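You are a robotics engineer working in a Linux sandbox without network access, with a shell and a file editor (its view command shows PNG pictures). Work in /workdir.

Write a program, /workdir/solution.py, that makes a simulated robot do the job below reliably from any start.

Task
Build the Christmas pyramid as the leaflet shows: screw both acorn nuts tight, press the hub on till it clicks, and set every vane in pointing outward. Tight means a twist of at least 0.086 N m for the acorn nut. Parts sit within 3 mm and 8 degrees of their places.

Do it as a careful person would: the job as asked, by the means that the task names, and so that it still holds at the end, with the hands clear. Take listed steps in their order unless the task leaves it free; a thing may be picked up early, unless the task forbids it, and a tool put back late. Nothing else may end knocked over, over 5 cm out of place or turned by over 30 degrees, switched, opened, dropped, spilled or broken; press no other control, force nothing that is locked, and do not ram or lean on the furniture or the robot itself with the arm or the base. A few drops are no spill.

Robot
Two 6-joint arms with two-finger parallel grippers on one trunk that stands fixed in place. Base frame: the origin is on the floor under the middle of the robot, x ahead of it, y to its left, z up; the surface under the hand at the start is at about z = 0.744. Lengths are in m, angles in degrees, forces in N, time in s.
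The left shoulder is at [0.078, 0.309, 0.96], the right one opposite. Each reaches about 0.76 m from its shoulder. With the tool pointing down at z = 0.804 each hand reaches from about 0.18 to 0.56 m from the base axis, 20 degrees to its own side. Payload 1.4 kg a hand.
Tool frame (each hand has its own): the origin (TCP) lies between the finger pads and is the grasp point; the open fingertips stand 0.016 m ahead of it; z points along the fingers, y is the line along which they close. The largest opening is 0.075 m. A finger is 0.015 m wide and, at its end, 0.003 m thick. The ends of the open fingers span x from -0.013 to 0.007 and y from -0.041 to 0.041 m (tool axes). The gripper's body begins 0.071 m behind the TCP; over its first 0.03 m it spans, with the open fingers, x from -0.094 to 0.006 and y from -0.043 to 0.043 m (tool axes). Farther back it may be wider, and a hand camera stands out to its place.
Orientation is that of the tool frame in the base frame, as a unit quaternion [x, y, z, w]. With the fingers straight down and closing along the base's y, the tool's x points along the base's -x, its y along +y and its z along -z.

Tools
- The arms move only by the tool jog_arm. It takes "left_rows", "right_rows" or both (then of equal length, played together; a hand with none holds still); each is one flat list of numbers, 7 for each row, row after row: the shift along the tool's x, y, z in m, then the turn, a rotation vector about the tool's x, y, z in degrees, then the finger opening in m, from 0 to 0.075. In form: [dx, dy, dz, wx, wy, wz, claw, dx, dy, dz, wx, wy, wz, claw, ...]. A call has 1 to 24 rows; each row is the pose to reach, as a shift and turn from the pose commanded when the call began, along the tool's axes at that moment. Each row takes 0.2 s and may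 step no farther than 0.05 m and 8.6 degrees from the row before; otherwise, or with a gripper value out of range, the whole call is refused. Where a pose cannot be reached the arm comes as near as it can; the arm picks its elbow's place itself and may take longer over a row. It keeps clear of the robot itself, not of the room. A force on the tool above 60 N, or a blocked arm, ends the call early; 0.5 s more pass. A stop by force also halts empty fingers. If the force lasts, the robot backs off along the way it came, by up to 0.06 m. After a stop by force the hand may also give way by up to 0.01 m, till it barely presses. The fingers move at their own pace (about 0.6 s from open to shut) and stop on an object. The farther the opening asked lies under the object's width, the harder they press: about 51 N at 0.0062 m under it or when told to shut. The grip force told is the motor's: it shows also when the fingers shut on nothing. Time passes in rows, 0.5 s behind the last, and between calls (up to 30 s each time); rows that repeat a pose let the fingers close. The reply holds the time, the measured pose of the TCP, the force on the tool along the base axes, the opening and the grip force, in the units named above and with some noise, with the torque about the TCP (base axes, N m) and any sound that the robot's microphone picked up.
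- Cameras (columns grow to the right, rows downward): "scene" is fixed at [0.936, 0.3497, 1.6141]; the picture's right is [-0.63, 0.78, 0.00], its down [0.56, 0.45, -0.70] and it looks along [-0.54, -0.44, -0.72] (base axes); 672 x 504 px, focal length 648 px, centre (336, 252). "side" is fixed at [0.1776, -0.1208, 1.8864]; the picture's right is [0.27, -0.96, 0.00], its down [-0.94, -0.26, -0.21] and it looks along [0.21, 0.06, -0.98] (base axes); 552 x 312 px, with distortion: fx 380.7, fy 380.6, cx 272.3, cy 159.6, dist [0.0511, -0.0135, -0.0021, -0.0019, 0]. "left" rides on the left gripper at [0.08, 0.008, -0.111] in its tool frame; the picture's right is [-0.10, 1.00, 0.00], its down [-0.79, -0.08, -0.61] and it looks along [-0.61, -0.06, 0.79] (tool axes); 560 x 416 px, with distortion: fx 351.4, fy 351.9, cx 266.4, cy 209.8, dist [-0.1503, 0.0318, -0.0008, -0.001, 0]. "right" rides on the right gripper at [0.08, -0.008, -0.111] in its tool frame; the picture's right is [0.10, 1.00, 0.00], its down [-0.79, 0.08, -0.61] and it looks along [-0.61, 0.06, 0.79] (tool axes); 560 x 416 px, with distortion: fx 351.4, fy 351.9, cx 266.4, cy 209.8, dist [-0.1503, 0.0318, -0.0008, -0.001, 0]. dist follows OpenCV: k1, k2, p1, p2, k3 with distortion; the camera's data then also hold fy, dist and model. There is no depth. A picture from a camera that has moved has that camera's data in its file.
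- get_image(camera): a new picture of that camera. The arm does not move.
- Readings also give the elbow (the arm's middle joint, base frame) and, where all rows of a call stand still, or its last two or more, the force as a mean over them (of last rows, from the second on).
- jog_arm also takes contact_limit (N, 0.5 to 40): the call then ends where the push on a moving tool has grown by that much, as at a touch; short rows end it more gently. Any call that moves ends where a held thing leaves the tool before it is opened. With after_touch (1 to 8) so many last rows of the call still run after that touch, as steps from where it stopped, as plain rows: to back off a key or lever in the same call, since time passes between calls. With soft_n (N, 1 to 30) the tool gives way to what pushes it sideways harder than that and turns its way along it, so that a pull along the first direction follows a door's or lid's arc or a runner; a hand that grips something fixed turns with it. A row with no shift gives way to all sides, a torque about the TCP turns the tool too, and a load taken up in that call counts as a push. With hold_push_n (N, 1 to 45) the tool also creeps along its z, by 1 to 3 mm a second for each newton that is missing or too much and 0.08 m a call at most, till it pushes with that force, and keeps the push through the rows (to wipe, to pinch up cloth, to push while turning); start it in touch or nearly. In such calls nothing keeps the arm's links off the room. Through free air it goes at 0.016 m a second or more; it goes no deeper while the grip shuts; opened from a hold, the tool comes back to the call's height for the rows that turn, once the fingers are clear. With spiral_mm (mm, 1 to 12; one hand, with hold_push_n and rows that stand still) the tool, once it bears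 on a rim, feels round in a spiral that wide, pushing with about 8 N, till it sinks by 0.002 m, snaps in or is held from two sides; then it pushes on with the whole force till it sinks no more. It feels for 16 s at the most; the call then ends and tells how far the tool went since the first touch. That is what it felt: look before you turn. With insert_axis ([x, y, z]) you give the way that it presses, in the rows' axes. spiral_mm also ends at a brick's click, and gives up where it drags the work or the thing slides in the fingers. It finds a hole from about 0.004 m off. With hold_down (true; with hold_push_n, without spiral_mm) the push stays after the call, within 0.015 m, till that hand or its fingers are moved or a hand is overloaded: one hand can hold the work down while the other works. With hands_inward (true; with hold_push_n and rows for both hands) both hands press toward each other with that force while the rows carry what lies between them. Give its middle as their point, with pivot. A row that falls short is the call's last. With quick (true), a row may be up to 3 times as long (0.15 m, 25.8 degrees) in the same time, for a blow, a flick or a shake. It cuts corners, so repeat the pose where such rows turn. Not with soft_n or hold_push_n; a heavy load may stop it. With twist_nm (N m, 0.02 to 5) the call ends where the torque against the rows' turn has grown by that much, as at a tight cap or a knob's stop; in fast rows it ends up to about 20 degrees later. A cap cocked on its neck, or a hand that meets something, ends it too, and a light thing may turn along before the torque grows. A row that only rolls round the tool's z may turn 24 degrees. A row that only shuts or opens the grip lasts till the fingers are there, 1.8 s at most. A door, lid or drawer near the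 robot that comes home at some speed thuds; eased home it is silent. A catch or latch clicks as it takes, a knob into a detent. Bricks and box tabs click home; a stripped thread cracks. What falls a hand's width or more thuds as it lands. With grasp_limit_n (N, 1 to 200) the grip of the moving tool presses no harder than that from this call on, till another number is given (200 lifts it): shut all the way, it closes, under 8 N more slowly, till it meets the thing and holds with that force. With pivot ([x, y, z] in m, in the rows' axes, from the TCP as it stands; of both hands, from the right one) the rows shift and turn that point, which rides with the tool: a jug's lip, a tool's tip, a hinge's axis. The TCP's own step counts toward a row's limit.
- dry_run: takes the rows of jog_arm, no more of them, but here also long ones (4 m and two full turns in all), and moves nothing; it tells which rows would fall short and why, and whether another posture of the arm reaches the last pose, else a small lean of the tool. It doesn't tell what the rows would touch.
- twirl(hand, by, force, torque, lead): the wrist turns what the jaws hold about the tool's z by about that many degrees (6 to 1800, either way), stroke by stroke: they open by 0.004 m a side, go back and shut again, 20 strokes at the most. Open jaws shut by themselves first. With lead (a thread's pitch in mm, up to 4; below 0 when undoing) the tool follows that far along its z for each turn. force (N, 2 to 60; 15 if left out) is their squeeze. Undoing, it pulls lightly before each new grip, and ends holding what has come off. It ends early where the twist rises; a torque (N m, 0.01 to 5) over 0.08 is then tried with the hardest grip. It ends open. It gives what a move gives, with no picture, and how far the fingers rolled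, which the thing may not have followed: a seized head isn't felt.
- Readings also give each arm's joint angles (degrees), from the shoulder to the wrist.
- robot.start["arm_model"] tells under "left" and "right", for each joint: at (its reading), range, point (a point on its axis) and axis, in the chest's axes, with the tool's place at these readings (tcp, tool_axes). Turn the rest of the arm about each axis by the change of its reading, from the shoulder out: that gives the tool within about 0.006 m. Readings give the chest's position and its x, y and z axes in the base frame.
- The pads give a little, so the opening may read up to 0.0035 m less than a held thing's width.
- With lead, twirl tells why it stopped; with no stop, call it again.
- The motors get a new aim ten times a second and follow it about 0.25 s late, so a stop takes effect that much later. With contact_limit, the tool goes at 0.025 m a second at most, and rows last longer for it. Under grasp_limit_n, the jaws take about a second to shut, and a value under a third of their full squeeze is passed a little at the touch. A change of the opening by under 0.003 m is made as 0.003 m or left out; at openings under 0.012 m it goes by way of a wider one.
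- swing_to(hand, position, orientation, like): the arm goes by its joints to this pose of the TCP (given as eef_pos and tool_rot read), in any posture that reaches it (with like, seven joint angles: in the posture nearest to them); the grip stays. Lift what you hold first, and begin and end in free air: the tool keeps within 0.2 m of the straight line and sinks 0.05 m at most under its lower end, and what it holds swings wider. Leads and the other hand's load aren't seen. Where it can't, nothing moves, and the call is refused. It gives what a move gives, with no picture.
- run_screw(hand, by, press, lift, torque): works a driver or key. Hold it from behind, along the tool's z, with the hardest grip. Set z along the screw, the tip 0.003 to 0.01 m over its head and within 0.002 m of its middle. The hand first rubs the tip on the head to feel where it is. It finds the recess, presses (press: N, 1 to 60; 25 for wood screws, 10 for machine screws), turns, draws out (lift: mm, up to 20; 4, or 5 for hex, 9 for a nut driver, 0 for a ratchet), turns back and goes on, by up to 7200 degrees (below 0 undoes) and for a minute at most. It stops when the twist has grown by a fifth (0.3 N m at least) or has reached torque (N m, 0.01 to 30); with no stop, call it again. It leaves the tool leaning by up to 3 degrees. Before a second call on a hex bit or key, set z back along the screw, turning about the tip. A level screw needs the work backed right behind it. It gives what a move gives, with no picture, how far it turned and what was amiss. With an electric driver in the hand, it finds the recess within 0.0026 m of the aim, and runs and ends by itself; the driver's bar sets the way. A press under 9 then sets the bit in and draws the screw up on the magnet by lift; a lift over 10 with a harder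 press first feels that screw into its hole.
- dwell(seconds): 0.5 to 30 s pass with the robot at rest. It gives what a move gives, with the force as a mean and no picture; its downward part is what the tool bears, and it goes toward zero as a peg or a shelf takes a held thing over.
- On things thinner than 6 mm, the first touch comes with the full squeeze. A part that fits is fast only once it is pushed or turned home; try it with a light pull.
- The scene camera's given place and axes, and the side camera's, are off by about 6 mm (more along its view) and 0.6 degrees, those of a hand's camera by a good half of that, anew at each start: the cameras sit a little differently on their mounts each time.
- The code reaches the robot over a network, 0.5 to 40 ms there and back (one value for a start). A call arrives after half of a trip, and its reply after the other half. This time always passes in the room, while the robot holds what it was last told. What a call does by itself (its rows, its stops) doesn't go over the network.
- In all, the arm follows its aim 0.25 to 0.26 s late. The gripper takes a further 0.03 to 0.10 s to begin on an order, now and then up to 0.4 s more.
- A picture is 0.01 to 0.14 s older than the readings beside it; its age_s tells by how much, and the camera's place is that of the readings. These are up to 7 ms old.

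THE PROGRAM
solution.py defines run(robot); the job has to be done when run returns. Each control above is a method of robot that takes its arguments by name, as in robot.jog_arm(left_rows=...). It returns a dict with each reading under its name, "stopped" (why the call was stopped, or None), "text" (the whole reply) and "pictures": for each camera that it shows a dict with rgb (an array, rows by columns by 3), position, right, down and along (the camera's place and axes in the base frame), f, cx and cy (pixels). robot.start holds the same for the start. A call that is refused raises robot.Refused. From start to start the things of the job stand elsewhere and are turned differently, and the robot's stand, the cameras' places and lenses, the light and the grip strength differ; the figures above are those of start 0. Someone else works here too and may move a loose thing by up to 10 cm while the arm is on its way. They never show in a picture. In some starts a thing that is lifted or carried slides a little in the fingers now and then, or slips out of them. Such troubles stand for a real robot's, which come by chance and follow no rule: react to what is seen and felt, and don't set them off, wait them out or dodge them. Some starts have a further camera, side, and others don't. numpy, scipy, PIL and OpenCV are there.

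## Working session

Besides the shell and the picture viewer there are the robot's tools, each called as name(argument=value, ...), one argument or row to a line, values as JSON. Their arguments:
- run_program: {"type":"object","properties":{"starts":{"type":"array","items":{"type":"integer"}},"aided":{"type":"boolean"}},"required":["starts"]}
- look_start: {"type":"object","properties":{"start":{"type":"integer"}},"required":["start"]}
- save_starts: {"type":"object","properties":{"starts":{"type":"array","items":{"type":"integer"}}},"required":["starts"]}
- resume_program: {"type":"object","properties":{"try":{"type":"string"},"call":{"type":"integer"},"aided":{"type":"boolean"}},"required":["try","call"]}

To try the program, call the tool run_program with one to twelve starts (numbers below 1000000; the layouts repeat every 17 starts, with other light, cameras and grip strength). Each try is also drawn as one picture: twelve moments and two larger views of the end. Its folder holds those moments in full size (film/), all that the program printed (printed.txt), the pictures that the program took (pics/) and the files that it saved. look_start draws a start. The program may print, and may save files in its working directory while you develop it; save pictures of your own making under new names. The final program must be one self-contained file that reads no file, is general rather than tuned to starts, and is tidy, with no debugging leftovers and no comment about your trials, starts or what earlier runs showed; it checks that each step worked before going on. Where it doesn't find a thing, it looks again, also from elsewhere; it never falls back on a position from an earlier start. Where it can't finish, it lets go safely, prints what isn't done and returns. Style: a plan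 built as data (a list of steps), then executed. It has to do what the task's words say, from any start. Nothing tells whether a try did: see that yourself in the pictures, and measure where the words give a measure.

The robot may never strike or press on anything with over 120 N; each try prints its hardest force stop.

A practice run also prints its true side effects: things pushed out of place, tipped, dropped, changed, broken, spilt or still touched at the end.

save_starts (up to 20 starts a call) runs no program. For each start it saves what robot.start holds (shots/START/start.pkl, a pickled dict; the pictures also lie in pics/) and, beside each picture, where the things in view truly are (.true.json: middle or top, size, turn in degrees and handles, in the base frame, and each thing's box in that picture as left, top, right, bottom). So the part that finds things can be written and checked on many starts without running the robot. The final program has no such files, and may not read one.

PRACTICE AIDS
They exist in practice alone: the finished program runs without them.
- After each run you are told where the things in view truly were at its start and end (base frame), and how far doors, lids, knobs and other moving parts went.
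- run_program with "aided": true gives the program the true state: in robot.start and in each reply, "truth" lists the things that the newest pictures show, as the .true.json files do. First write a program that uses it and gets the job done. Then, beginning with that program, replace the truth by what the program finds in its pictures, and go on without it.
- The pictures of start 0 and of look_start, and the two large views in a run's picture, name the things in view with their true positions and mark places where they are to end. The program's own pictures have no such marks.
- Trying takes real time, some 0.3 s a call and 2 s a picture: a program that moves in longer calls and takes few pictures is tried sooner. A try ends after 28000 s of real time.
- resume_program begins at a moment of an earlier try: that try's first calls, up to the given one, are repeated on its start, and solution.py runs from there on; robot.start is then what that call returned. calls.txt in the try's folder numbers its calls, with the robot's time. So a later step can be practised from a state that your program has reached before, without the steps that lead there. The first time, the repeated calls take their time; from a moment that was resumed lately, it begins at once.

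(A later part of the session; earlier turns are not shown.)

```bash
cd /workdir && wc -l src/*.py && cat src/10_math.py src/20_shapes.py src/40_vision.py
```

```text
   118 src/10_math.py
   192 src/20_shapes.py
    85 src/30_arm.py
   312 src/40_vision.py
    88 src/50_parts.py
    88 src/55_kinds.py
   288 src/60_hand.py
   122 src/65_bench.py
   208 src/70_plan.py
   214 src/80_find.py
   247 src/85_handle.py
   273 src/90_job.py
  2235 total
import functools
import itertools
from collections import namedtuple
from dataclasses import dataclass

import cv2
import numpy as np
from scipy.linalg import block_diag
from scipy.sparse.csgraph import dijkstra
from scipy.spatial import ConvexHull
from scipy.spatial.transform import Rotation

MM = 0.001
DEG = np.pi / 180
HANDS = ("left", "right")
X, Y, Z = np.eye(3)
RANDOM = np.random.default_rng(0)


# ---------------------------------------------------------------------------
# Poses: 4 x 4 matrices. Most helpers also take stacks of them.
# ---------------------------------------------------------------------------

def norm(v):
    return np.sqrt(np.sum(np.square(v), axis=-1))


def unit(v):
    v = np.asarray(v, float)
    return v / np.maximum(norm(v), 1e-12)[..., None]


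def rot(vector):
    """Rotation matrix of a rotation vector."""
    return Rotation.from_rotvec(np.asarray(vector, float)).as_matrix()


def rotvec(matrix):
    return Rotation.from_matrix(matrix).as_rotvec()


def pose(rotation=np.eye(3), position=(0, 0, 0)):
    rotation, position = np.asarray(rotation), np.asarray(position)
    result = np.zeros(np.broadcast_shapes(rotation.shape[:-2], position.shape[:-1]) + (4, 4))
    result[..., :3, :3] = rotation
    result[..., :3, 3] = position
    result[..., 3, 3] = 1
    return result


def shift(vector):
    return pose(position=vector)


def at(*millimetres):
    return shift(np.array(millimetres) * MM)


def spin(angle):
    """Pose turned about z."""
    return pose(rot(np.multiply.outer(angle, Z)))


def swung(m, centre, angle):
    """m turned about the upright line through centre."""
    return shift(centre) @ spin(angle) @ shift(-centre) @ m


def inverse(m):
    back = np.swapaxes(m[..., :3, :3], -1, -2)
    return pose(back, -(back @ m[..., :3, 3:])[..., 0])


def apply(m, points):
    points = np.asarray(points, float)
    origin = m[..., :3, 3] if points.ndim == 1 else m[..., None, :3, 3]
    return points @ np.swapaxes(m[..., :3, :3], -1, -2) + origin


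def nudged(m, twist):
    """m shifted by twist[:3] and turned about its own origin by twist[3:]."""
    return pose(rot(twist[..., 3:]) @ m[..., :3, :3], m[..., :3, 3] + twist[..., :3])


def difference(a, b):
    """The twist that nudges b onto a."""
    turn = rotvec(a[..., :3, :3] @ np.swapaxes(b[..., :3, :3], -1, -2))
    return np.concatenate([a[..., :3, 3] - b[..., :3, 3], turn], axis=-1)


def angle_between(a, b):
    return np.arccos(np.clip(np.sum(unit(a) * unit(b), axis=-1), -1, 1))


def heading(v):
    return np.arctan2(v[..., 1], v[..., 0])


def wrapped(angle, period=2 * np.pi):
    return (angle + period / 2) % period - period / 2


def tilt_onto(a, b):
    """The smallest rotation that takes direction a to direction b."""
    axis = np.cross(a, b)
    return rot((unit(axis) if norm(axis) > 1e-9 else X) * angle_between(a, b))


def spread(position, turn):
    """Covariance of a twist from standard deviations in mm and degrees."""
    return np.diag(np.r_[np.broadcast_to(position, 3) * MM, np.broadcast_to(turn, 3) * DEG] ** 2)


def lever(offset):
    """Carries a twist over to an origin that lies at offset from its own."""
    result = np.eye(6)
    result[:3, 3:] = np.cross(np.eye(3), offset).T
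    return result


# ---------------------------------------------------------------------------
# Solids. Each tells which edges a camera sees on it, which sight lines it
# blocks and how far points are from it. They are given in millimetres.
# ---------------------------------------------------------------------------

def points_along(starts, ends, step):
    """Evenly spaced points on segments, and the segment of each."""
    counts = np.maximum(np.round(norm(ends - starts) / step).astype(int), 1)
    index = np.repeat(np.arange(len(counts)), counts)
    fraction = (np.arange(len(index)) - (np.cumsum(counts) - counts)[index] + 0.5) / counts[index]
    return starts[index] + (ends - starts)[index] * fraction[:, None], index


class Turned:
    """A solid of revolution about an upright axis.

    The profile runs from bottom to top in (radius, height) pairs; a third entry
    marks a ring that shows as a line even where it is not on the outline.
    """

    def __init__(self, profile, at=(0, 0)):
        self.at = np.r_[at, 0] * MM
        self.r, self.z = np.array([p[:2] for p in profile], float).T * MM
        self.ring = np.array([len(p) > 2 for p in profile])
        walls = unit(np.c_[np.diff(self.z), -np.diff(self.r)])
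        self.normals = np.vstack([[0, -1], walls, [0, 1]])
        around = np.linspace(0, 2 * np.pi, 16, endpoint=False)
        self.corners = self.on_rings(np.repeat(np.arange(len(self.r)), 16), np.tile(around, len(self.r)))

    def on_rings(self, index, angle):
        return self.at + np.c_[self.r[index] * np.cos(angle), self.r[index] * np.sin(angle), self.z[index]]

    def edges(self, eye, step):
        eye = eye - self.at
        reach, bearing = np.hypot(*eye[:2]), heading(eye)
        counts = np.where(self.r > 0.3 * MM, np.maximum(2 * np.pi * self.r / step, 8), 0).astype(int)
        index = np.repeat(np.arange(len(counts)), counts)
        angle = 2 * np.pi * (np.arange(len(index)) - (np.cumsum(counts) - counts)[index]) / counts[index]
        sight = np.c_[reach * np.cos(angle) - self.r[index], eye[2] - self.z[index]]
        below = np.sum(sight * self.normals[index], axis=1) > 0
        above = np.sum(sight * self.normals[index + 1], axis=1) > 0
        keep = (below != above) | (below & self.ring[index])
        angle = angle[keep] + bearing
        points = [self.on_rings(index[keep], angle)]
        tangents = [np.c_[-np.sin(angle), np.cos(angle), np.zeros(len(angle))]]
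        out, up = self.normals[1:-1].T
        cosine = (out * self.r[:-1] - up * (eye[2] - self.z[:-1])) / np.maximum(out * reach, 1e-9)
        length = np.hypot(np.diff(self.r), np.diff(self.z))
        walls = np.flatnonzero((np.abs(cosine) < 1) & (length > 0.4 * step))
        for side in (-1, 1):
            angle = bearing + side * np.arccos(cosine[walls])
            starts, ends = self.on_rings(walls, angle), self.on_rings(walls + 1, angle)
            line, index = points_along(starts, ends, step)
            points.append(line)
            tangents.append(unit(ends - starts)[index])
        return np.vstack(points), np.vstack(tangents)

    def blocks(self, eye, points, grow):
        eye, ray = eye - self.at, points - eye
        walls = np.flatnonzero(np.diff(self.z) > 1e-6)
        z0, z1 = self.z[walls], self.z[walls + 1]
        slope = (self.r[walls + 1] - self.r[walls]) / (z1 - z0)
        rise = np.where(np.abs(ray[:, 2:]) < 1e-9, 1e-9, ray[:, 2:])
        ta, tb = (z0 - eye[2]) / rise, (z1 - eye[2]) / rise
        t0 = np.maximum(np.minimum(ta, tb), 0)
        t1 = np.minimum(np.maximum(ta, tb), 1 - 0.5 * MM / norm(ray)[:, None])
        r0, dr = self.r[walls] + grow + slope * (eye[2] - z0), slope * rise
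        a = np.sum(ray[:, :2] ** 2, axis=1)[:, None] - dr ** 2
        b = (ray[:, :2] @ eye[:2])[:, None] - r0 * dr
        c = eye[:2] @ eye[:2] - r0 ** 2
        nearest = np.clip(-b / np.maximum(a, 1e-12), t0, t1)
        inside = np.minimum.reduce([(a * t + 2 * b) * t + c for t in (t0, t1, nearest)]) < 0
        return np.any(inside & (t0 < t1), axis=1)

    def distance(self, points):
        points = points - self.at
        height = points[:, 2]
        radial = norm(points[:, :2]) - np.interp(height, self.z, self.r)
        axial = np.maximum(self.z[0] - height, height - self.z[-1])
        direct = np.where((radial > 0) & (axial > 0), np.hypot(radial, axial), np.maximum(radial, axial))
        out = np.maximum(norm(points[:, :2])[:, None] - self.r, 0)
        return np.minimum(direct, np.hypot(out, height[:, None] - self.z).min(axis=1))


class Convex:
    """The convex hull of some corners."""

    def __init__(self, corners, crease=50):
        self.corners = np.asarray(corners, float) * MM
        hull = ConvexHull(self.corners)
        _, distinct = np.unique(np.round(hull.equations, 5) + 0.0, axis=0, return_index=True)
        self.planes = hull.equations[distinct]
        found = {}
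        for face, neighbours in enumerate(hull.neighbors):
            for other in neighbours:
                pair = hull.equations[[face, other], :3]
                if pair[0] @ pair[1] < 0.9999:
                    found[tuple(np.intersect1d(hull.simplices[face], hull.simplices[other]))] = pair
        self.ends = self.corners[np.array(sorted(found))]
        self.faces = np.array([found[key] for key in sorted(found)])
        self.sharp = angle_between(self.faces[:, 0], self.faces[:, 1]) > crease * DEG

    def edges(self, eye, step):
        facing = np.einsum("efk,ek->ef", self.faces, eye - self.ends[:, 0]) > 0
        ends = self.ends[(facing[:, 0] != facing[:, 1]) | (facing[:, 0] & self.sharp)]
        ends = ends[norm(ends[:, 1] - ends[:, 0]) > 0.7 * step]
        points, index = points_along(ends[:, 0], ends[:, 1], step)
        return points, unit(ends[:, 1] - ends[:, 0])[index]

    def blocks(self, eye, points, grow):
        ray = points - eye
        speed = ray @ self.planes[:, :3].T
        speed[np.abs(speed) < 1e-12] = 1e-12
        t = (grow - self.planes[:, :3] @ eye - self.planes[:, 3]) / speed
        enter = np.where(speed < 0, t, 0).max(axis=1)
        leave = np.minimum(np.where(speed > 0, t, 1).min(axis=1), 1 - 0.5 * MM / norm(ray))
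        return np.maximum(enter, 0) < leave

    def distance(self, points):
        return (points @ self.planes[:, :3].T + self.planes[:, 3]).max(axis=1)


def box(xs, ys, zs):
    return Convex(list(itertools.product(xs, ys, zs)))


class Rim:
    """The mouth of a hole in a face that looks up (or down): round, or square with the given turn."""

    def __init__(self, centre, radius, square=None, up=1):
        self.centre, self.radius, self.square, self.up = np.asarray(centre, float) * MM, radius * MM, square, up

    def edges(self, eye, step):
        if self.up * (eye[2] - self.centre[2]) < 0.12 * norm(eye - self.centre):
            return np.zeros((0, 3)), np.zeros((0, 3))
        if self.square is None:
            angle = np.linspace(0, 2 * np.pi, max(int(2 * np.pi * self.radius / step), 10), endpoint=False)
            out = np.c_[np.cos(angle), np.sin(angle), np.zeros(len(angle))]
            return self.centre + self.radius * out, np.cross(Z, out)
        angle = self.square + np.pi / 4 + np.arange(5) * np.pi / 2
        corners = self.centre + np.sqrt(2) * self.radius * np.c_[np.cos(angle), np.sin(angle), np.zeros(5)]
        points, index = points_along(corners[:-1], corners[1:], step)
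        return points, unit(np.diff(corners, axis=0))[index]


class Line:
    """An edge that runs through the given corners."""

    def __init__(self, corners):
        self.corners = np.asarray(corners, float) * MM

    def edges(self, eye, step):
        points, index = points_along(self.corners[:-1], self.corners[1:], step)
        return points, unit(np.diff(self.corners, axis=0))[index]


class Shape:
    """Solids and rims that make one rigid thing. Hidden solids block and collide but give no edges."""

    def __init__(self, solids, rims=(), hidden=()):
        self.drawn = list(solids) + list(rims)
        self.solids = list(solids) + list(hidden)
        self.corners = np.vstack([solid.corners for solid in self.solids])
        self.bounds = [(solid.corners.min(axis=0), solid.corners.max(axis=0)) for solid in self.solids]
        self.centre = (self.corners.min(axis=0) + self.corners.max(axis=0)) / 2
        self.radius = norm(self.corners - self.centre).max()

    def edges(self, eye, step):
        points, tangents = zip(*(item.edges(eye, step) for item in self.drawn))
        return np.vstack(points), np.vstack(tangents)

    def blocks(self, eye, points, grow):
        blocked = np.zeros(len(points), bool)
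        rays = unit(points - eye)
        for solid, (low, high) in zip(self.solids, self.bounds):
            middle = (low + high) / 2 - eye
            near = middle @ middle - (rays @ middle) ** 2 < (norm(high - low) / 2 + abs(grow)) ** 2
            near &= ~blocked
            if near.any():
                blocked[near] = solid.blocks(eye, points[near], grow)
        return blocked

    def distance(self, points, limit):
        """Distance of points from the shape, exact only below limit."""
        result = np.full(len(points), limit)
        for solid, (low, high) in zip(self.solids, self.bounds):
            near = np.flatnonzero(np.all((points > low - limit) & (points < high + limit), axis=1))
            if len(near):
                result[near] = np.minimum(result[near], solid.distance(points[near]))
        return result


# ---------------------------------------------------------------------------
# Seeing: shapes are laid over the edges in a picture.
# ---------------------------------------------------------------------------

class Node:
    """A pose with its covariance, fixed to a parent or to the room."""

    def __init__(self, local, cov=None, parent=None, shape=None, name=""):
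        self.local, self.parent, self.shape, self.name = local, parent, shape, name
        self.cov = np.zeros((6, 6)) if cov is None else cov
        self.margin = -0.3 * MM

    @property
    def pose(self):
        return self.local if self.parent is None else self.parent.pose @ self.local

    @property
    def position(self):
        return self.pose[:3, 3]

    @property
    def axis(self):
        return self.pose[:3, 2]

    @property
    def middle(self):
        return apply(self.pose, self.shape.centre)

    def rides_on(self, other):
        return self is other or (self.parent is not None and self.parent.rides_on(other))

    def fix_to(self, parent):
        self.local = self.pose if parent is None else inverse(parent.pose) @ self.pose
        self.parent = parent


class View:
    """One picture and the node of the camera that took it."""

    BINS = 12

    def __init__(self, picture, camera, blockers=()):
        self.camera, self.blockers = camera, list(blockers)
        self.rgb = np.asarray(picture["rgb"], np.float32)
        self.size = np.array(self.rgb.shape[1::-1])
        self.focal = np.array([picture["f"], picture.get("fy", picture["f"])], float)
        self.centre = np.array([picture["cx"], picture["cy"]], float) - 0.5
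        self.lens = np.asarray(picture.get("dist", np.zeros(5)), float)
        red, green, blue = np.moveaxis(self.rgb, -1, 0)
        channels = np.dstack([(red + 2 * green + blue) / 4, red - green, (red + green) / 2 - blue])
        self.channels = cv2.GaussianBlur(channels, (0, 0), 0.6)
        self._find_edges(cv2.GaussianBlur(channels, (0, 0), 1.0))

    def _find_edges(self, channels):
        gx, gy = (cv2.Sobel(channels, cv2.CV_32F, *order, scale=1 / 8) for order in ((1, 0), (0, 1)))
        xx, xy, yy = (np.sum(a * b, axis=2) for a, b in ((gx, gx), (gx, gy), (gy, gy)))
        strength = np.sqrt((xx + yy + np.hypot(xx - yy, 2 * xy)) / 2)
        angle = np.arctan2(2 * xy, xx - yy) / 2
        self.noise = max(float(np.percentile(strength, 35)), 0.5)
        v, u = np.indices(strength.shape, np.float32)
        ahead, behind = (cv2.remap(strength, u + s * np.cos(angle), v + s * np.sin(angle), cv2.INTER_LINEAR)
                         for s in (1, -1))
        ridge = (strength >= ahead) & (strength > behind) & (strength > 1.0 + 2.2 * self.noise)
        offset = ((ahead - behind)[ridge] / (2 * (2 * strength - ahead - behind)[ridge] + 1e-6))
        self.edge_angle = angle[ridge]
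        self.edge_cell = np.argwhere(ridge)
        self.edge_pixel = self.edge_cell[:, ::-1] + offset[:, None] * np.c_[np.cos(angle[ridge]), np.sin(angle[ridge])]
        self.edge_weight = strength[ridge] / (strength[ridge] + 2.5)
        self._nearest = None

    @property
    def nearest(self):
        """For each direction and pixel, the number of the nearest edge point that runs that way."""
        if self._nearest is None:
            self._nearest = np.zeros((self.BINS,) + self.rgb.shape[:2], np.int32)
            for k in range(self.BINS):
                chosen = np.flatnonzero(np.abs(wrapped(self.edge_angle - k * np.pi / self.BINS, np.pi)) < 19 * DEG)
                if len(chosen):
                    empty = np.ones(self.rgb.shape[:2], np.uint8)
                    empty[tuple(self.edge_cell[chosen].T)] = 0
                    labels = cv2.distanceTransformWithLabels(empty, cv2.DIST_L2, 5, labelType=cv2.DIST_LABEL_PIXEL)[1]
                    self._nearest[k] = chosen[np.clip(labels - 1, 0, len(chosen) - 1)]
        return self._nearest

    def pixels(self, points):
        """Where points appear, and whether that is inside the picture."""
        seen = apply(inverse(self.camera.pose), points)
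        flat = np.clip(seen[..., :2] / np.maximum(seen[..., 2:], 1e-3), -2, 2)
        x, y = flat[..., 0], flat[..., 1]
        k1, k2, p1, p2, k3 = self.lens
        r2 = x * x + y * y
        gain = 1 + r2 * (k1 + r2 * (k2 + r2 * k3))
        bent = np.stack([x * gain + 2 * p1 * x * y + p2 * (r2 + 2 * x * x),
                         y * gain + 2 * p2 * x * y + p1 * (r2 + 2 * y * y)], axis=-1)
        pixels = bent * self.focal + self.centre
        inside = (seen[..., 2] > 0.03) & (r2 < 1.8) & np.all((pixels > 3) & (pixels < self.size - 4), axis=-1)
        return pixels, inside

    def rays(self, pixels):
        matrix = np.array([[self.focal[0], 0, self.centre[0]], [0, self.focal[1], self.centre[1]], [0, 0, 1]])
        flat = cv2.undistortPoints(np.asarray(pixels, float).reshape(-1, 1, 2), matrix, self.lens)[:, 0]
        return unit(np.c_[flat, np.ones(len(flat))]) @ self.camera.pose[:3, :3].T

    def visible(self, points, blockers):
        result = self.pixels(points)[1]
        for node in blockers:
            if result.any():
                back = inverse(node.pose)
                result[result] = ~node.shape.blocks(apply(back, self.camera.position),
                                                    apply(back, points[result]), node.margin)
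        return result

    def painted(self, paint):
        """How much each pixel looks red, or green (0 to 1)."""
        logs = np.log(cv2.GaussianBlur(self.rgb, (0, 0), 1.2) + 8)
        cast = np.median(logs[::4, ::4] - logs[::4, ::4, 1:2], axis=(0, 1))
        red, green, blue = np.moveaxis(logs - 0.7 * cast, -1, 0)
        if paint == "red":
            return np.clip((red - green - np.maximum(green - blue, 0) - 0.25) / 0.25, 0, 1)
        return np.clip((green - np.maximum(red, blue - 0.05) - 0.04) / 0.12, 0, 1)

    def ringed(self, mask, radius, level):
        """How fully each pixel is ringed by edges, at a radius measured on the given level."""
        chosen = mask[tuple(self.edge_cell.T)] > 0
        pixels, angles, height = self.edge_pixel[chosen], self.edge_angle[chosen], self.camera.position[2] - level
        maps = np.zeros((self.size[1] // 4 + 1, self.size[0] // 4 + 1, 3))
        if chosen.any():
            rays = self.rays(pixels)
            points = self.camera.position + rays * height / -rays[:, 2:]
            along = np.cross(np.cross(rays, self.rays(pixels + np.c_[-np.sin(angles), np.cos(angles)])), Z)
            terms = np.c_[np.ones(len(angles)), np.cos(2 * angles), np.sin(2 * angles)] * self.edge_weight[chosen, None] ** 3
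            for side in (-radius, radius):
                votes, inside = self.pixels(points + side * unit(np.cross(along, Z)))
                np.add.at(maps, tuple(votes[inside, ::-1].T.astype(int) // 4), terms[inside])
        size = radius * self.focal[0] / height
        maps = cv2.resize(cv2.GaussianBlur(maps, (0, 0), size / 13), None, fx=4, fy=4)
        return (maps[..., 0] - norm(maps[..., 1:])) * size / 50

    def matches(self, points, tangents, width):
        """How near edges in the room come to edges in the picture that run their way (0 to 1)."""
        pixels, inside = self.pixels(points)
        across = heading(self.pixels(points + 1e-4 * tangents)[0] - pixels) + np.pi / 2
        cell = np.clip(np.round(pixels).astype(int), 0, self.size - 1)
        edge = self.nearest[np.round(across / np.pi * self.BINS).astype(int) % self.BINS, cell[..., 1], cell[..., 0]]
        return inside * self.edge_weight[edge] / (1 + (norm(self.edge_pixel[edge] - pixels) / width) ** 2 / 3) ** 2

    def crossings(self, pixels, normals, reach=5):
        """Offsets along the normals, and weights, of the clearest edges near each pixel."""
        steps = np.arange(-reach - 1, reach + 1.1, 0.5)
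        along = np.c_[-normals[:, 1], normals[:, 0]]
        profile = 0
        for side in (-1.5, -0.5, 0.5, 1.5):
            grid = ((pixels + side * along)[:, None] + normals[:, None] * steps[:, None]).astype(np.float32)
            profile = profile + cv2.remap(self.channels, grid, None, cv2.INTER_CUBIC, borderMode=cv2.BORDER_REPLICATE) / 4
        slope = norm(profile[:, 2:] - profile[:, :-2])
        before, here, after = slope[:, :-2], slope[:, 1:-1], slope[:, 2:]
        around = cv2.dilate(slope, np.ones((1, 13), np.uint8))[:, 1:-1]
        peak = (here >= before) & (here > after) & (here > 0.22 * around)
        excess = np.maximum(here - 2.2 * self.noise, 0) * peak
        weights = excess / (excess + 2.0)
        offsets = steps[2:-2] + np.clip(0.25 * (after - before) / (2 * here - before - after + 1e-6), -0.3, 0.3)
        best = np.argsort(-weights, axis=1)[:, :3]
        return np.take_along_axis(offsets, best, 1), np.take_along_axis(weights, best, 1)


class Outline:
    """The edge points of one thing that one view should show."""

    def __init__(self, view, thing, blockers, spacing=3.0):
        self.view, self.thing = view, thing
        eye = apply(inverse(thing.pose), view.camera.position)
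        spacing *= max(1.0, (thing.shape.radius / 0.09) ** 0.6)
        points, tangents = thing.shape.edges(eye, spacing * norm(eye - thing.shape.centre) / view.focal[0])
        keep = view.visible(apply(thing.pose, points), [thing])
        self.whole = len(points) - np.sum(view.pixels(apply(thing.pose, points))[1] & ~keep)
        keep[keep] = view.visible(apply(thing.pose, points[keep]), [b for b in blockers + view.blockers if b is not thing])
        self.points, self.tangents = points[keep], tangents[keep]

    def projected(self, free=()):
        """Pixels, edge normals, and how the pixels move with a twist of each free node."""
        view, where = self.view, self.thing.pose
        points = apply(where, self.points)
        probes = view.pixels(points + np.vstack([np.zeros(3), np.eye(3) * 1e-5])[:, None])[0]
        gradient = np.moveaxis(probes[1:] - probes[0], 0, 2) / 1e-5
        along = unit(np.einsum("nij,nj->ni", gradient, self.tangents @ where[:3, :3].T))
        motion = np.zeros((len(points), 2, 6 * len(free)))
        for k, node in enumerate(free):
            sign = int(self.thing.rides_on(node)) - int(view.camera.rides_on(node))
            if sign:
                axes = sign * (np.eye(3) if node.parent is None else node.parent.pose[:3, :3])
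                motion[:, :, 6 * k:6 * k + 3] = gradient @ axes
                motion[:, :, 6 * k + 3:6 * k + 6] = np.cross((points - node.position)[:, None], gradient) @ axes
        return probes[0], np.c_[-along[:, 1], along[:, 0]], motion

    def support(self, tolerance=1.0):
        """For each point, how well an edge in the picture bears it out (0 to 1)."""
        if not len(self.points):
            return np.zeros(0)
        pixels, normals, _ = self.projected()
        offsets, weights = self.view.crossings(pixels, normals, reach=3)
        return np.max(weights * np.exp(-0.5 * (offsets / tolerance) ** 2), axis=1)


class Fit:
    """Moves free nodes, as far as their covariances allow, till the things' outlines lie on edges."""

    EDGE_SIGMA, SLACK, CHANCE = 1.3, 0.5, 0.35

    def __init__(self, views, things, free, blockers):
        self.views, self.things, self.free, self.blockers = views, things, free, blockers
        self.priors = [node.local for node in free]
        self.roots = np.zeros((6 * len(free),) * 2)
        for k, node in enumerate(free):
            values, vectors = np.linalg.eigh(node.cov)
            self.roots[6 * k:6 * k + 6, 6 * k:6 * k + 6] = vectors * np.sqrt(np.maximum(values, 0))
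        self.state = np.zeros(6 * len(free))
        self.information = np.eye(len(self.state))
        self.count, self.quality, self.outlines = 0, 0.0, []

    def place(self, state):
        self.state = state
        for node, prior, twist in zip(self.free, self.priors, (self.roots @ state).reshape(-1, 6)):
            node.local = nudged(prior, twist)

    def undo(self):
        self.place(0 * self.state)

    def trace(self):
        outlines = (Outline(view, thing, self.blockers) for view in self.views for thing in self.things)
        self.outlines = [outline for outline in outlines if len(outline.points) > 2]
        return bool(self.outlines)

    def search(self, tries=60, width=6.0):
        """Coarse stage: pulls many starts onto the nearest edges and keeps the best."""
        if not self.trace():
            return self
        rng = np.random.default_rng(0)
        states = self.state + rng.normal(size=(tries, len(self.state))) * np.linspace(0, 1.7, tries)[:, None] ** 0.5
        stride = 1 + sum(len(outline.points) for outline in self.outlines) // 400
        groups = []
        for outline in self.outlines:
            pixels, normals, motion = (a[::stride] for a in outline.projected(self.free))
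            bins = np.round(heading(normals) / np.pi * View.BINS).astype(int) % View.BINS
            groups.append((outline.view, pixels, normals, motion @ self.roots, bins))
        slopes = np.vstack([np.einsum("ni,nik->nk", group[2], group[3]) for group in groups])
        for sigma in np.r_[np.geomspace(width, 1.2, 8), 1.2]:
            gaps, weights = [], []
            for view, pixels, normals, motion, bins in groups:
                moved = pixels + np.moveaxis(motion @ (states - self.state).T, 2, 0)
                cell = np.clip(np.round(moved).astype(int), 0, view.size - 1)
                edge = view.nearest[bins, cell[..., 1], cell[..., 0]]
                offset = view.edge_pixel[edge] - moved
                gaps.append(np.sum(offset * normals, axis=2))
                miss = (0.7 * gaps[-1] ** 2 + 0.3 * np.sum(offset ** 2, axis=2)) / sigma ** 2
                weights.append(view.edge_weight[edge] / (1 + miss / 3) ** 2)
            gaps, weights = np.hstack(gaps), np.hstack(weights)
            scores = weights.sum(axis=1) * stride - 0.6 * np.sum(states ** 2, axis=1)
            weights = weights * stride / (sigma * self.EDGE_SIGMA) ** 2
            matrices = (slopes.T * weights[:, None]) @ slopes + np.eye(len(self.state))
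            states = states + np.linalg.solve(matrices, ((weights * gaps) @ slopes - states)[..., None])[..., 0]
        self.place(states[np.argmax(scores)])
        return self

    def refine(self, widths=(1.5, 0.9)):
        """Fine stage: weighted least squares on edges found across the outlines.

        Blur, glare and play put each outline a little off, so each may also shift and swell by itself.
        """
        self.count, self.quality = 0, 0.0
        for width in widths:
            if not self.trace():
                return self
            slopes, slacks, crossings = [], [], []
            for outline in self.outlines:
                pixels, normals, motion = outline.projected(self.free)
                spokes = pixels - pixels.mean(axis=0)
                slopes.append(np.einsum("ni,nik->nk", normals, motion) @ self.roots)
                slacks.append(self.SLACK * np.c_[normals, np.sum(normals * spokes, axis=1) / norm(spokes).mean()])
                crossings.append(outline.view.crossings(pixels, normals))
            slopes, (offsets, strengths) = np.c_[np.vstack(slopes), block_diag(*slacks)], np.hstack(crossings)
            state = start = np.r_[self.state, np.zeros(3 * len(slacks))]
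            for sigma in np.geomspace(width, 0.7, 6):
                gaps = offsets - (slopes @ (state - start))[:, None]
                likely = strengths * np.exp(-0.5 * (gaps / sigma) ** 2)
                shares = likely / (likely.sum(axis=1, keepdims=True) + 0.25) / self.EDGE_SIGMA ** 2
                self.information = (slopes.T * shares.sum(axis=1)) @ slopes + np.eye(len(state))
                state = state + np.linalg.solve(self.information, np.sum(shares * gaps, axis=1) @ slopes - state)
            self.place(state[:len(self.state)])
            self.count = len(gaps)
            self.quality = float(np.mean(np.max(strengths * np.exp(-0.5 * gaps ** 2), axis=1)))
        return self

    @property
    def evidence(self):
        """How many more edge points are borne out than chance would give."""
        return (self.quality - self.CHANCE) * self.count

    def covariance(self, node):
        roots = self.roots[6 * self.free.index(node):][:6]
        return roots @ np.linalg.inv(self.information)[:len(self.state), :len(self.state)] @ roots.T

    def support(self, host):
        """Mean support and number of the visible edge points of a thing and of what rides on it."""
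        values = np.concatenate([o.support() for o in self.outlines if o.thing.rides_on(host)] + [np.zeros(0)])
        return values.sum() / max(len(values), 1), len(values)


def camera_pose(picture):
    axes = np.array([picture["right"], picture["down"], picture["along"]], float).T
    return pose(Rotation.from_matrix(axes).as_matrix(), picture["position"])
```

```bash
cd /workdir && cat src/50_parts.py src/55_kinds.py src/65_bench.py
```

```text
# ---------------------------------------------------------------------------
# The kit, in millimetres. Each part's origin is the middle of its lowest face
# as it stands in the pyramid. The kit's own origin is under the base's pin,
# with x toward the leaflet.
# ---------------------------------------------------------------------------

TABLE_HEIGHT = 0.744
BOARD_X, BOARD_Y, BOARD_THICKNESS = (-179.6, 138.4), (-399.1, 399.1), 12
BASE_RADIUS, BASE_TOP, WASHER_TOP, PIN_TOP = 108.9, 18, 21, 41
CUPS = [(x * 65.4, y * 51.1) for x in (1, -1) for y in (-1, 1)]
CUP_DEPTH = 6
PILLAR_SPAN, TENON, SHOULDER, STUD_TOP = 74, 12, 124, 142
DISC_TOP, RECESS_SPAN, RECESS_DEPTH, SPINDLE_TOP = 9.2, 31, 6, 157
BEAM_SEAT, BEAM_TOP = BASE_TOP - TENON + SHOULDER, 10
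NUT_SEAT, THREAD_LENGTH, THREAD_PITCH = SHOULDER + BEAM_TOP, 5.6, 1.0
HUB_TOP, HUB_BORE, SOCKET_SPAN, PEG = 15.5, 8.5, 18, 12
RACK_PEGS = [(x, y, 10.1) for x in (-145, 5) for y in (-180, -260, -340)]
STAND_HOLES = [(89, 300, 2), (89, 360, 2)]
BEAM_REST = (-159, 0, 8)
BATTEN_ENDS = [(x, y, 8) for x in (-176, -142) for y in (-40, 40)]


def base_shape():
    pin = Turned([(8.8, BASE_TOP), (8.8, WASHER_TOP, 1), (2.3, WASHER_TOP), (2.3, PIN_TOP)])
    rims = [Rim((0, 0, 16.5), BASE_RADIUS)] + [Rim((x, y, 16.5), 19.5) for x, y in CUPS]
    rims += [Rim((0, side * PILLAR_SPAN, 16.5), 5.5, 0) for side in (-1, 1)]
    return Shape([pin], rims, [Turned([(112, 0), (112, 12), (BASE_RADIUS, 16.5)])])


def tray_shape():
    bars = [box((x + a, x + b), (-354.5, -165.5), (0, 21.4)) for x in (-145, 5) for a, b in ((-14.1, 14.5), (38.8, 46.6))]
    battens = [box((-176, -142), (y - 4, y + 4), (0, 7.5)) for y in (-40, 40)]
    return Shape([box(BOARD_X, BOARD_Y, (-BOARD_THICKNESS, 0)), box((73.8, 105.2), (284.3, 375.7), (0, 13.6))] + bars,
                 hidden=battens)


def carousel_shape():
    disc = Turned([(46.1, 0), (46.1, DISC_TOP, 1)])
    column = Turned([(8, DISC_TOP), (6.45, 12.5), (6.45, 54), (7.3, 56.5), (4.5, 60), (2.4, 60), (2.4, SPINDLE_TOP)])
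    return Shape([disc, column], [Rim((side * RECESS_SPAN, 0, DISC_TOP), 9.3) for side in (-1, 1)])


def spruce_shape():
    tiers = [(13.3, 9, 1), (7, 20.3), (11.35, 20.3, 1), (5.8, 31.5), (9, 31.5, 1), (0.3, 48.8)]
    return Shape([Turned([(8.95, 0), (8.95, 9)]), Turned(tiers)])


def angel_shape():
    head = [(6.9 * np.cos(a * DEG), 41.3 + 6.9 * np.sin(a * DEG)) for a in (-60, -25, 10, 40, 70, 90)]
    return Shape([Turned([(8.95, 0), (8.95, 9.2)]), Turned([(12.6, 9.2, 1), (5.8, 34.4)]),
                  Turned(head)])


def light_shape():
    return Shape([Turned([(18.9, 0), (18.9, 15.9, 1)])])


def pillar_shape():
    turned = [(10.5, TENON), (10.5, 16), (7.8, 20), (9.8, 24, 1), (9.8, 27.5, 1), (7.8, 32), (8.9, 52), (8.1, 104.3),
              (9.9, 108.3, 1), (9.9, 112, 1), (7.8, 116), (10.5, 120), (10.5, SHOULDER, 1)]
    return Shape([box((-5, 5), (-5, 5), (0, TENON)), Turned(turned),
                  Turned([(2.7, SHOULDER), (2.7, STUD_TOP - 1), (1.7, STUD_TOP)])])


def beam_shape():
    ends = [(12.25 * np.sin(a), side * (PILLAR_SPAN + 12.25 * np.cos(a)), z)
            for a in np.linspace(-np.pi / 2, np.pi / 2, 7) for side in (-1, 1) for z in (0, BEAM_TOP)]
    holes = [Rim((0, y, BEAM_TOP), radius) for y, radius in ((-PILLAR_SPAN, 3.7), (0, 3.2), (PILLAR_SPAN, 3.7))]
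    return Shape([Convex(ends)], holes)


def nut_shape():
    body = Turned([(11.25, 0, 1), (11.7, 10.3), (9.85, 14.2), (5.4, 18), (2.5, 19.6), (0, 20)])
    return Shape([body], [Rim((0, 0, 0), 3.3, up=-1)])


def hub_shape():
    sockets = [Rim((SOCKET_SPAN * np.cos(a), SOCKET_SPAN * np.sin(a), 15.1), 3.3, a) for a in np.arange(6) * np.pi / 3]
    return Shape([Turned([(27, 0), (27, 15.1, 1)])], sockets)


def vane_shape():
    outline = [(34.5, 7.15), (84.05, 20.95), (94.05, 14), (97, 0.5)]
    blade = np.array([(x, side * y, z) for x, y in outline for side in (-1, 1) for z in (-0.7, 0.7)])
    return Shape([box((-3, 3), (-3, 3), (0, PEG)), box((-3.7, 47.8), (-3.45, 3.45), (PEG, 24.4)),
                  Convex(blade @ rot(27.3 * DEG * X).T + [0, 0, 20.5], crease=100)])


# A grip: where the pads lie on the part, how wide the part is there, how wide the jaws open for it and
# the way back to be clear of the part (mm), and what it costs beside the part's other grips.
Grip = namedtuple("Grip", "point width opening back cost")
# The patch that a part is spotted by: its paint if it has a striking one, its middle and its radius (mm).
Patch = namedtuple("Patch", "paint point radius")


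@dataclass(eq=False)
class Kind:
    shape: Shape
    count: int
    patch: Patch
    grips: list
    depth: float                           # how far it goes into or over its seat (mm)
    weight: float                          # N
    rests: list                            # tilts about x and y in which it can lie besides standing
    settle: float = 0                      # a tilt from which it rights itself when let go
    squeeze: float = 30                    # N
    push: float = 4                        # N, to seat it
    folds: int = 0                         # how many turns about its axis look alike (0: all)
    turns: int = 0                         # in how many turns it fits its seat (0: all)
    yaws: tuple = tuple(range(0, 360, 15))  # the turns about its axis in which it can be gripped
    skews: tuple = ()                      # tilts about x and y that the closing pads may give it
    twist: float = 0                       # degrees that it is turned on its seat before it is let go
    play: tuple = (0.3, 0.3)               # mm and degrees that it can move once it is built in


KINDS = {
    "carousel": Kind(carousel_shape(), 1, Patch(None, (0, 0, 9), 44),
                     [Grip((0, 0, 44), 13, 36, 50, 0), Grip((0, 0, 135), 4.8, 30, 45, 1)],
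                     depth=PIN_TOP - WASHER_TOP, weight=0.5, rests=[(0, 106)], settle=20, folds=2, play=(0.3, (0.5, 0.5, 7))),
    "hub": Kind(hub_shape(), 1, Patch(None, (0, 0, 12), 26), [Grip((0, 0, 10), 54, 72, 30, 0)],
                depth=HUB_BORE, weight=0.2, rests=[(0, 90), (0, 180)], settle=25, push=8, folds=6,
                play=((1.5, 1.5, 0.5), (0.5, 0.5, 7))),
    "tea light": Kind(light_shape(), 4, Patch(None, (0, 0, 13), 18),
                      [Grip((0, 0, 13.5), 37.8, 56, 30, 0), Grip((0, 0, 15.5), 37.8, 48, 30, 0.5)],
                      depth=CUP_DEPTH, weight=0.14, rests=[(0, 90)], settle=25, squeeze=12),
    "spruce": Kind(spruce_shape(), 1, Patch("green", (0, 0, 21), 12),
                   [Grip((0, 0, 21), 23.5, 42, 48, 0), Grip((0, 0, 21), 23.5, 32, 48, 1)],
                   depth=RECESS_DEPTH, weight=0.06, rests=[(0, 101)], settle=16, squeeze=25, push=3),
    "nut": Kind(nut_shape(), 2, Patch("red", (0, 0, 10), 11),
                [Grip((0, 0, 11), 23.4, 38, 32, 0), Grip((0, 0, 11), 23.4, 30, 32, 1)],
                depth=3, weight=0.05, rests=[(0, 126), (0, 90)], settle=40, squeeze=20, push=2.5, twist=90,
                play=((1.5, 1.5, 0.5), 0.2)),
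    "angel": Kind(angel_shape(), 1, Patch(None, (0, 0, 21), 12),
                  [Grip((0, 0, 17), 24.5, 42, 52, 0), Grip((0, 0, 17), 24.5, 33, 52, 1)],
                  depth=RECESS_DEPTH, weight=0.06, rests=[(0, 99)], settle=17, squeeze=25, push=3),
    "pillar": Kind(pillar_shape(), 2, Patch(None, (0, 0, 62), 50), [Grip((0, 0, 112), 20.5, 42, 50, 0)],
                   depth=TENON, weight=0.25, rests=[(0, 90)], folds=4, turns=4, play=(0.3, (1, 1, 0))),
    "beam": Kind(beam_shape(), 1, Patch(None, (0, 0, 8), 60),
                 [Grip((0, y, 8), 24.5, 42, 60, abs(y) / 25) for y in (0, -22, 22, -44, 44)],
                 depth=WASHER_TOP + SPINDLE_TOP - BEAM_SEAT, weight=0.25, rests=[(0, 90)], folds=2, turns=1,
                 yaws=(90, 270), skews=((0, -9), (0, 9)), play=((2, 2, 0.3), (0.2, 0.2, 1))),
    "vane": Kind(vane_shape(), 6, Patch(None, (70, 0, 20), 22),
                 [Grip((9, 0, 21), 6.9, 22, 35, 0), Grip((16, 0, 21), 6.9, 22, 35, 0.3)],
                 depth=PEG, weight=0.04, rests=[(-45, 0), (125, 0), (160, 0)], push=3,
                 folds=1, turns=1, yaws=(0, 180)),
}
ROTOR = ("carousel", "hub")
HOLDERS = {"vane": RACK_PEGS, "pillar": STAND_HOLES}


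class Part(Node):
    """A piece of the kit. Once it is built in, it has a seat and rides on the piece that holds it."""

    def __init__(self, name, where, parent=None):
        self.kind = KINDS[name]
        super().__init__(where, spread((1, 1, 0.3), 0.3), parent, self.kind.shape, name)
        self.seat, self.sure = None, parent is not None
        low, high = self.shape.corners.min(axis=0), self.shape.corners.max(axis=0)
        axes = [np.linspace(a, b, 2 * int((b - a) / (14 * MM)) + 3) for a, b in zip(low, high)]
        dots = np.stack(np.meshgrid(*axes), axis=-1).reshape(-1, 3)
        self.dots = dots[self.shape.distance(dots, 4 * MM) < 2.5 * MM]

    @property
    def tilt(self):
        return angle_between(self.axis, Z)

    def home(self, seat):
        """The nearest pose in which the part fits a seat."""
        yaw, turns = heading((inverse(seat.pose) @ self.pose)[:3, 0]), self.kind.turns
        return seat.pose @ spin(yaw - wrapped(yaw, 2 * np.pi / turns) if turns else yaw)

    def sits_in(self, seat):
        miss = difference(self.pose, self.home(seat))
        return norm(miss[:2]) < 3.5 * MM and abs(miss[2]) < 2.8 * MM and norm(miss[3:]) < 7 * DEG


# ---------------------------------------------------------------------------
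# The bench: what stands where, kept up to date from the hands' cameras.
# ---------------------------------------------------------------------------

class Bench:
    def __init__(self, robot):
        self.robot = robot
        self.hands = [Hand(robot, side) for side in HANDS]
        self.kit = Node(np.eye(4))
        self.tray = Node(np.eye(4), parent=self.kit, shape=tray_shape(), name="tray")
        self.base = Node(np.eye(4), parent=self.kit, shape=base_shape(), name="base")
        leaflet = Convex([(x, y, z) for y in (-230, 230) for x, z in ((215, -12), (330, 290), (400, -12))])
        self.leaflet = Node(np.eye(4), parent=self.kit, shape=Shape([leaflet]), name="leaflet")
        table = box((-235, 600), (-900, 700), (-100, -BOARD_THICKNESS))
        self.table = Node(np.eye(4), parent=self.kit, shape=Shape([table]), name="table")
        trunk = Shape([box((-130, 168), (-442, 442), (790, 862)), Turned([(45, 860), (35, 1700)], (-40, 0))])
        self.trunk = Node(np.eye(4), shape=trunk, name="trunk")
        packed = [("beam", [BEAM_REST]), *HOLDERS.items()]
        self.parts = [Part(name, at(*place), self.kit) for name, places in packed for place in places]

    @property
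    def things(self):
        return [self.tray, self.base, self.leaflet, self.trunk] + self.parts

    def other(self, hand):
        return self.hands[hand is self.hands[0]]

    def loose(self, name):
        return [part for part in self.parts if part.name == name and part.seat is None]

    def built(self, name):
        return [self.base] if name == "base" else [part for part in self.parts if part.name == name and part.seat]

    def missing(self, name):
        return KINDS[name].count - sum(part.name == name for part in self.parts)

    def floor(self, points):
        """The height of the table, the board or the base under points."""
        x, y, _ = np.moveaxis(apply(inverse(self.kit.pose), points), -1, 0) / MM
        on_board = (x > BOARD_X[0]) & (x < BOARD_X[1]) & (y > BOARD_Y[0]) & (y < BOARD_Y[1])
        on_base = norm((points - self.base.position)[..., :2]) < BASE_RADIUS * MM
        return self.kit.position[2] + np.where(on_base, BASE_TOP, np.where(on_board, 0, -BOARD_THICKNESS)) * MM

    def downhill(self, point, radius):
        """The way down a step of the floor that lies within radius of the point, if there is one."""
        ways = spin(np.arange(36) * np.pi / 18)[:, :3, 0]
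        slope = self.floor(point + radius * ways) @ ways
        return -unit(slope) if norm(slope) > MM else None

    def landed(self, shape, where):
        """The pose, raised or lowered till the shape touches the floor."""
        corners = apply(where, np.vstack([shape.corners * [share, share, 1] for share in (1, 0.6, 0.2)]))
        return shift(np.max(self.floor(corners) - corners[:, 2]) * Z) @ where

    def robot_nodes(self, looking=None):
        """What of the robot may stand in a camera's way."""
        return [node for hand in self.hands for node in hand.nodes(hand.joints)
                if hand is not looking or node.shape is not BOOM_SHAPE]

    def look(self, hand):
        """Takes a picture with a hand, and finds in it where the hand and the base are."""
        view = View(self.robot.get_image(camera=hand.side)["pictures"][hand.side], None)
        hand.forget()
        if hand.finger_looks < 3 and hand.held is None:
            self.find_fingers(hand, view)
        view.camera, view.blockers = hand.camera, self.robot_nodes(hand)
        slope, before = hand.camera_slope(), hand.camera.pose
        hand.camera.cov = slope @ hand.cov @ slope.T
        unsure = np.sqrt(np.trace(hand.camera.cov[3:, 3:])) * view.focal[0] > 8
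        fits = []
        for slide in (0.4, 10):
            self.base.cov = spread((slide, slide, 0.03), (0, 0, slide / 2))
            fit = Fit([view], [self.tray, self.base], [hand.camera, self.base], self.things)
            if unsure or slide > 1:
                fit.search(400, 16)
            fit.search(30, 4).refine()
            support, count = fit.support(self.base)
            fits.append((fit.quality - 0.08 * len(fits), fit, fit.state))
            fit.undo()
            if support > 0.55 or count < 60:
                break
        _, fit, state = max(fits, key=lambda entry: entry[0])
        view.quality = fit.quality
        if fit.quality > 0.4 and fit.count > 25:
            fit.place(state)
            hand.learn(slope, difference(hand.camera.pose, before), fit.covariance(hand.camera))
        self.trunk.local = shift(np.mean([each.state[each.FOOT][:3] for each in self.hands], axis=0))
        view.camera, view.blockers = Node(hand.camera.pose), self.robot_nodes(hand)
        return view

    @staticmethod
    def find_fingers(hand, view):
        """The fingers in the picture tell how the camera sits on the hand."""
        view.camera = Node(hand.eye, hand.cov[hand.MOUNT, hand.MOUNT])
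        fingers = [Node(shift(side * hand.width / 2 * Y), shape=FINGER_SHAPES[side]) for side in (-1, 1)]
        fit = Fit([view], fingers, [view.camera], fingers).search(60, 8).refine()
        if fit.quality > 0.55:
            hand.learn(np.eye(30)[hand.MOUNT], difference(view.camera.pose, hand.eye), fit.covariance(view.camera))
            hand.finger_looks += 1

    def measure(self, part, views, cov, tries=40):
        """Fits a part that may have moved by cov (in its parent's axes)."""
        part.cov = cov
        return Fit(views, [part], [part], self.things).search(tries, 6).refine()

    def follow(self, part, view):
        """Fits a built part anew, with what rides on it. The carousel and the hub may have spun to any turn."""
        if part not in self.parts:
            return
        riders = [other for other in self.parts if other.rides_on(part)]
        span = 0 if part.name not in ROTOR else 360 if len(riders) > 1 else 360 / part.kind.folds
        before, part.cov, found = part.local, spread(*part.kind.play), [(0.4, part.local)]
        for angle in np.arange(0, max(span, 1), 15):
            part.local = before @ spin(angle * DEG)
            fit = Fit([view], riders, [part], self.things).search(12, 6).refine()
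            found.append((fit.quality + 0.02 * (angle == 0), part.local))
            supports = [support for support, count in map(fit.support, riders) if count > 20]
            if len(supports) > 1 and min(supports) > 0.6:
                break
        _, part.local = max(found, key=lambda entry: entry[0])
```

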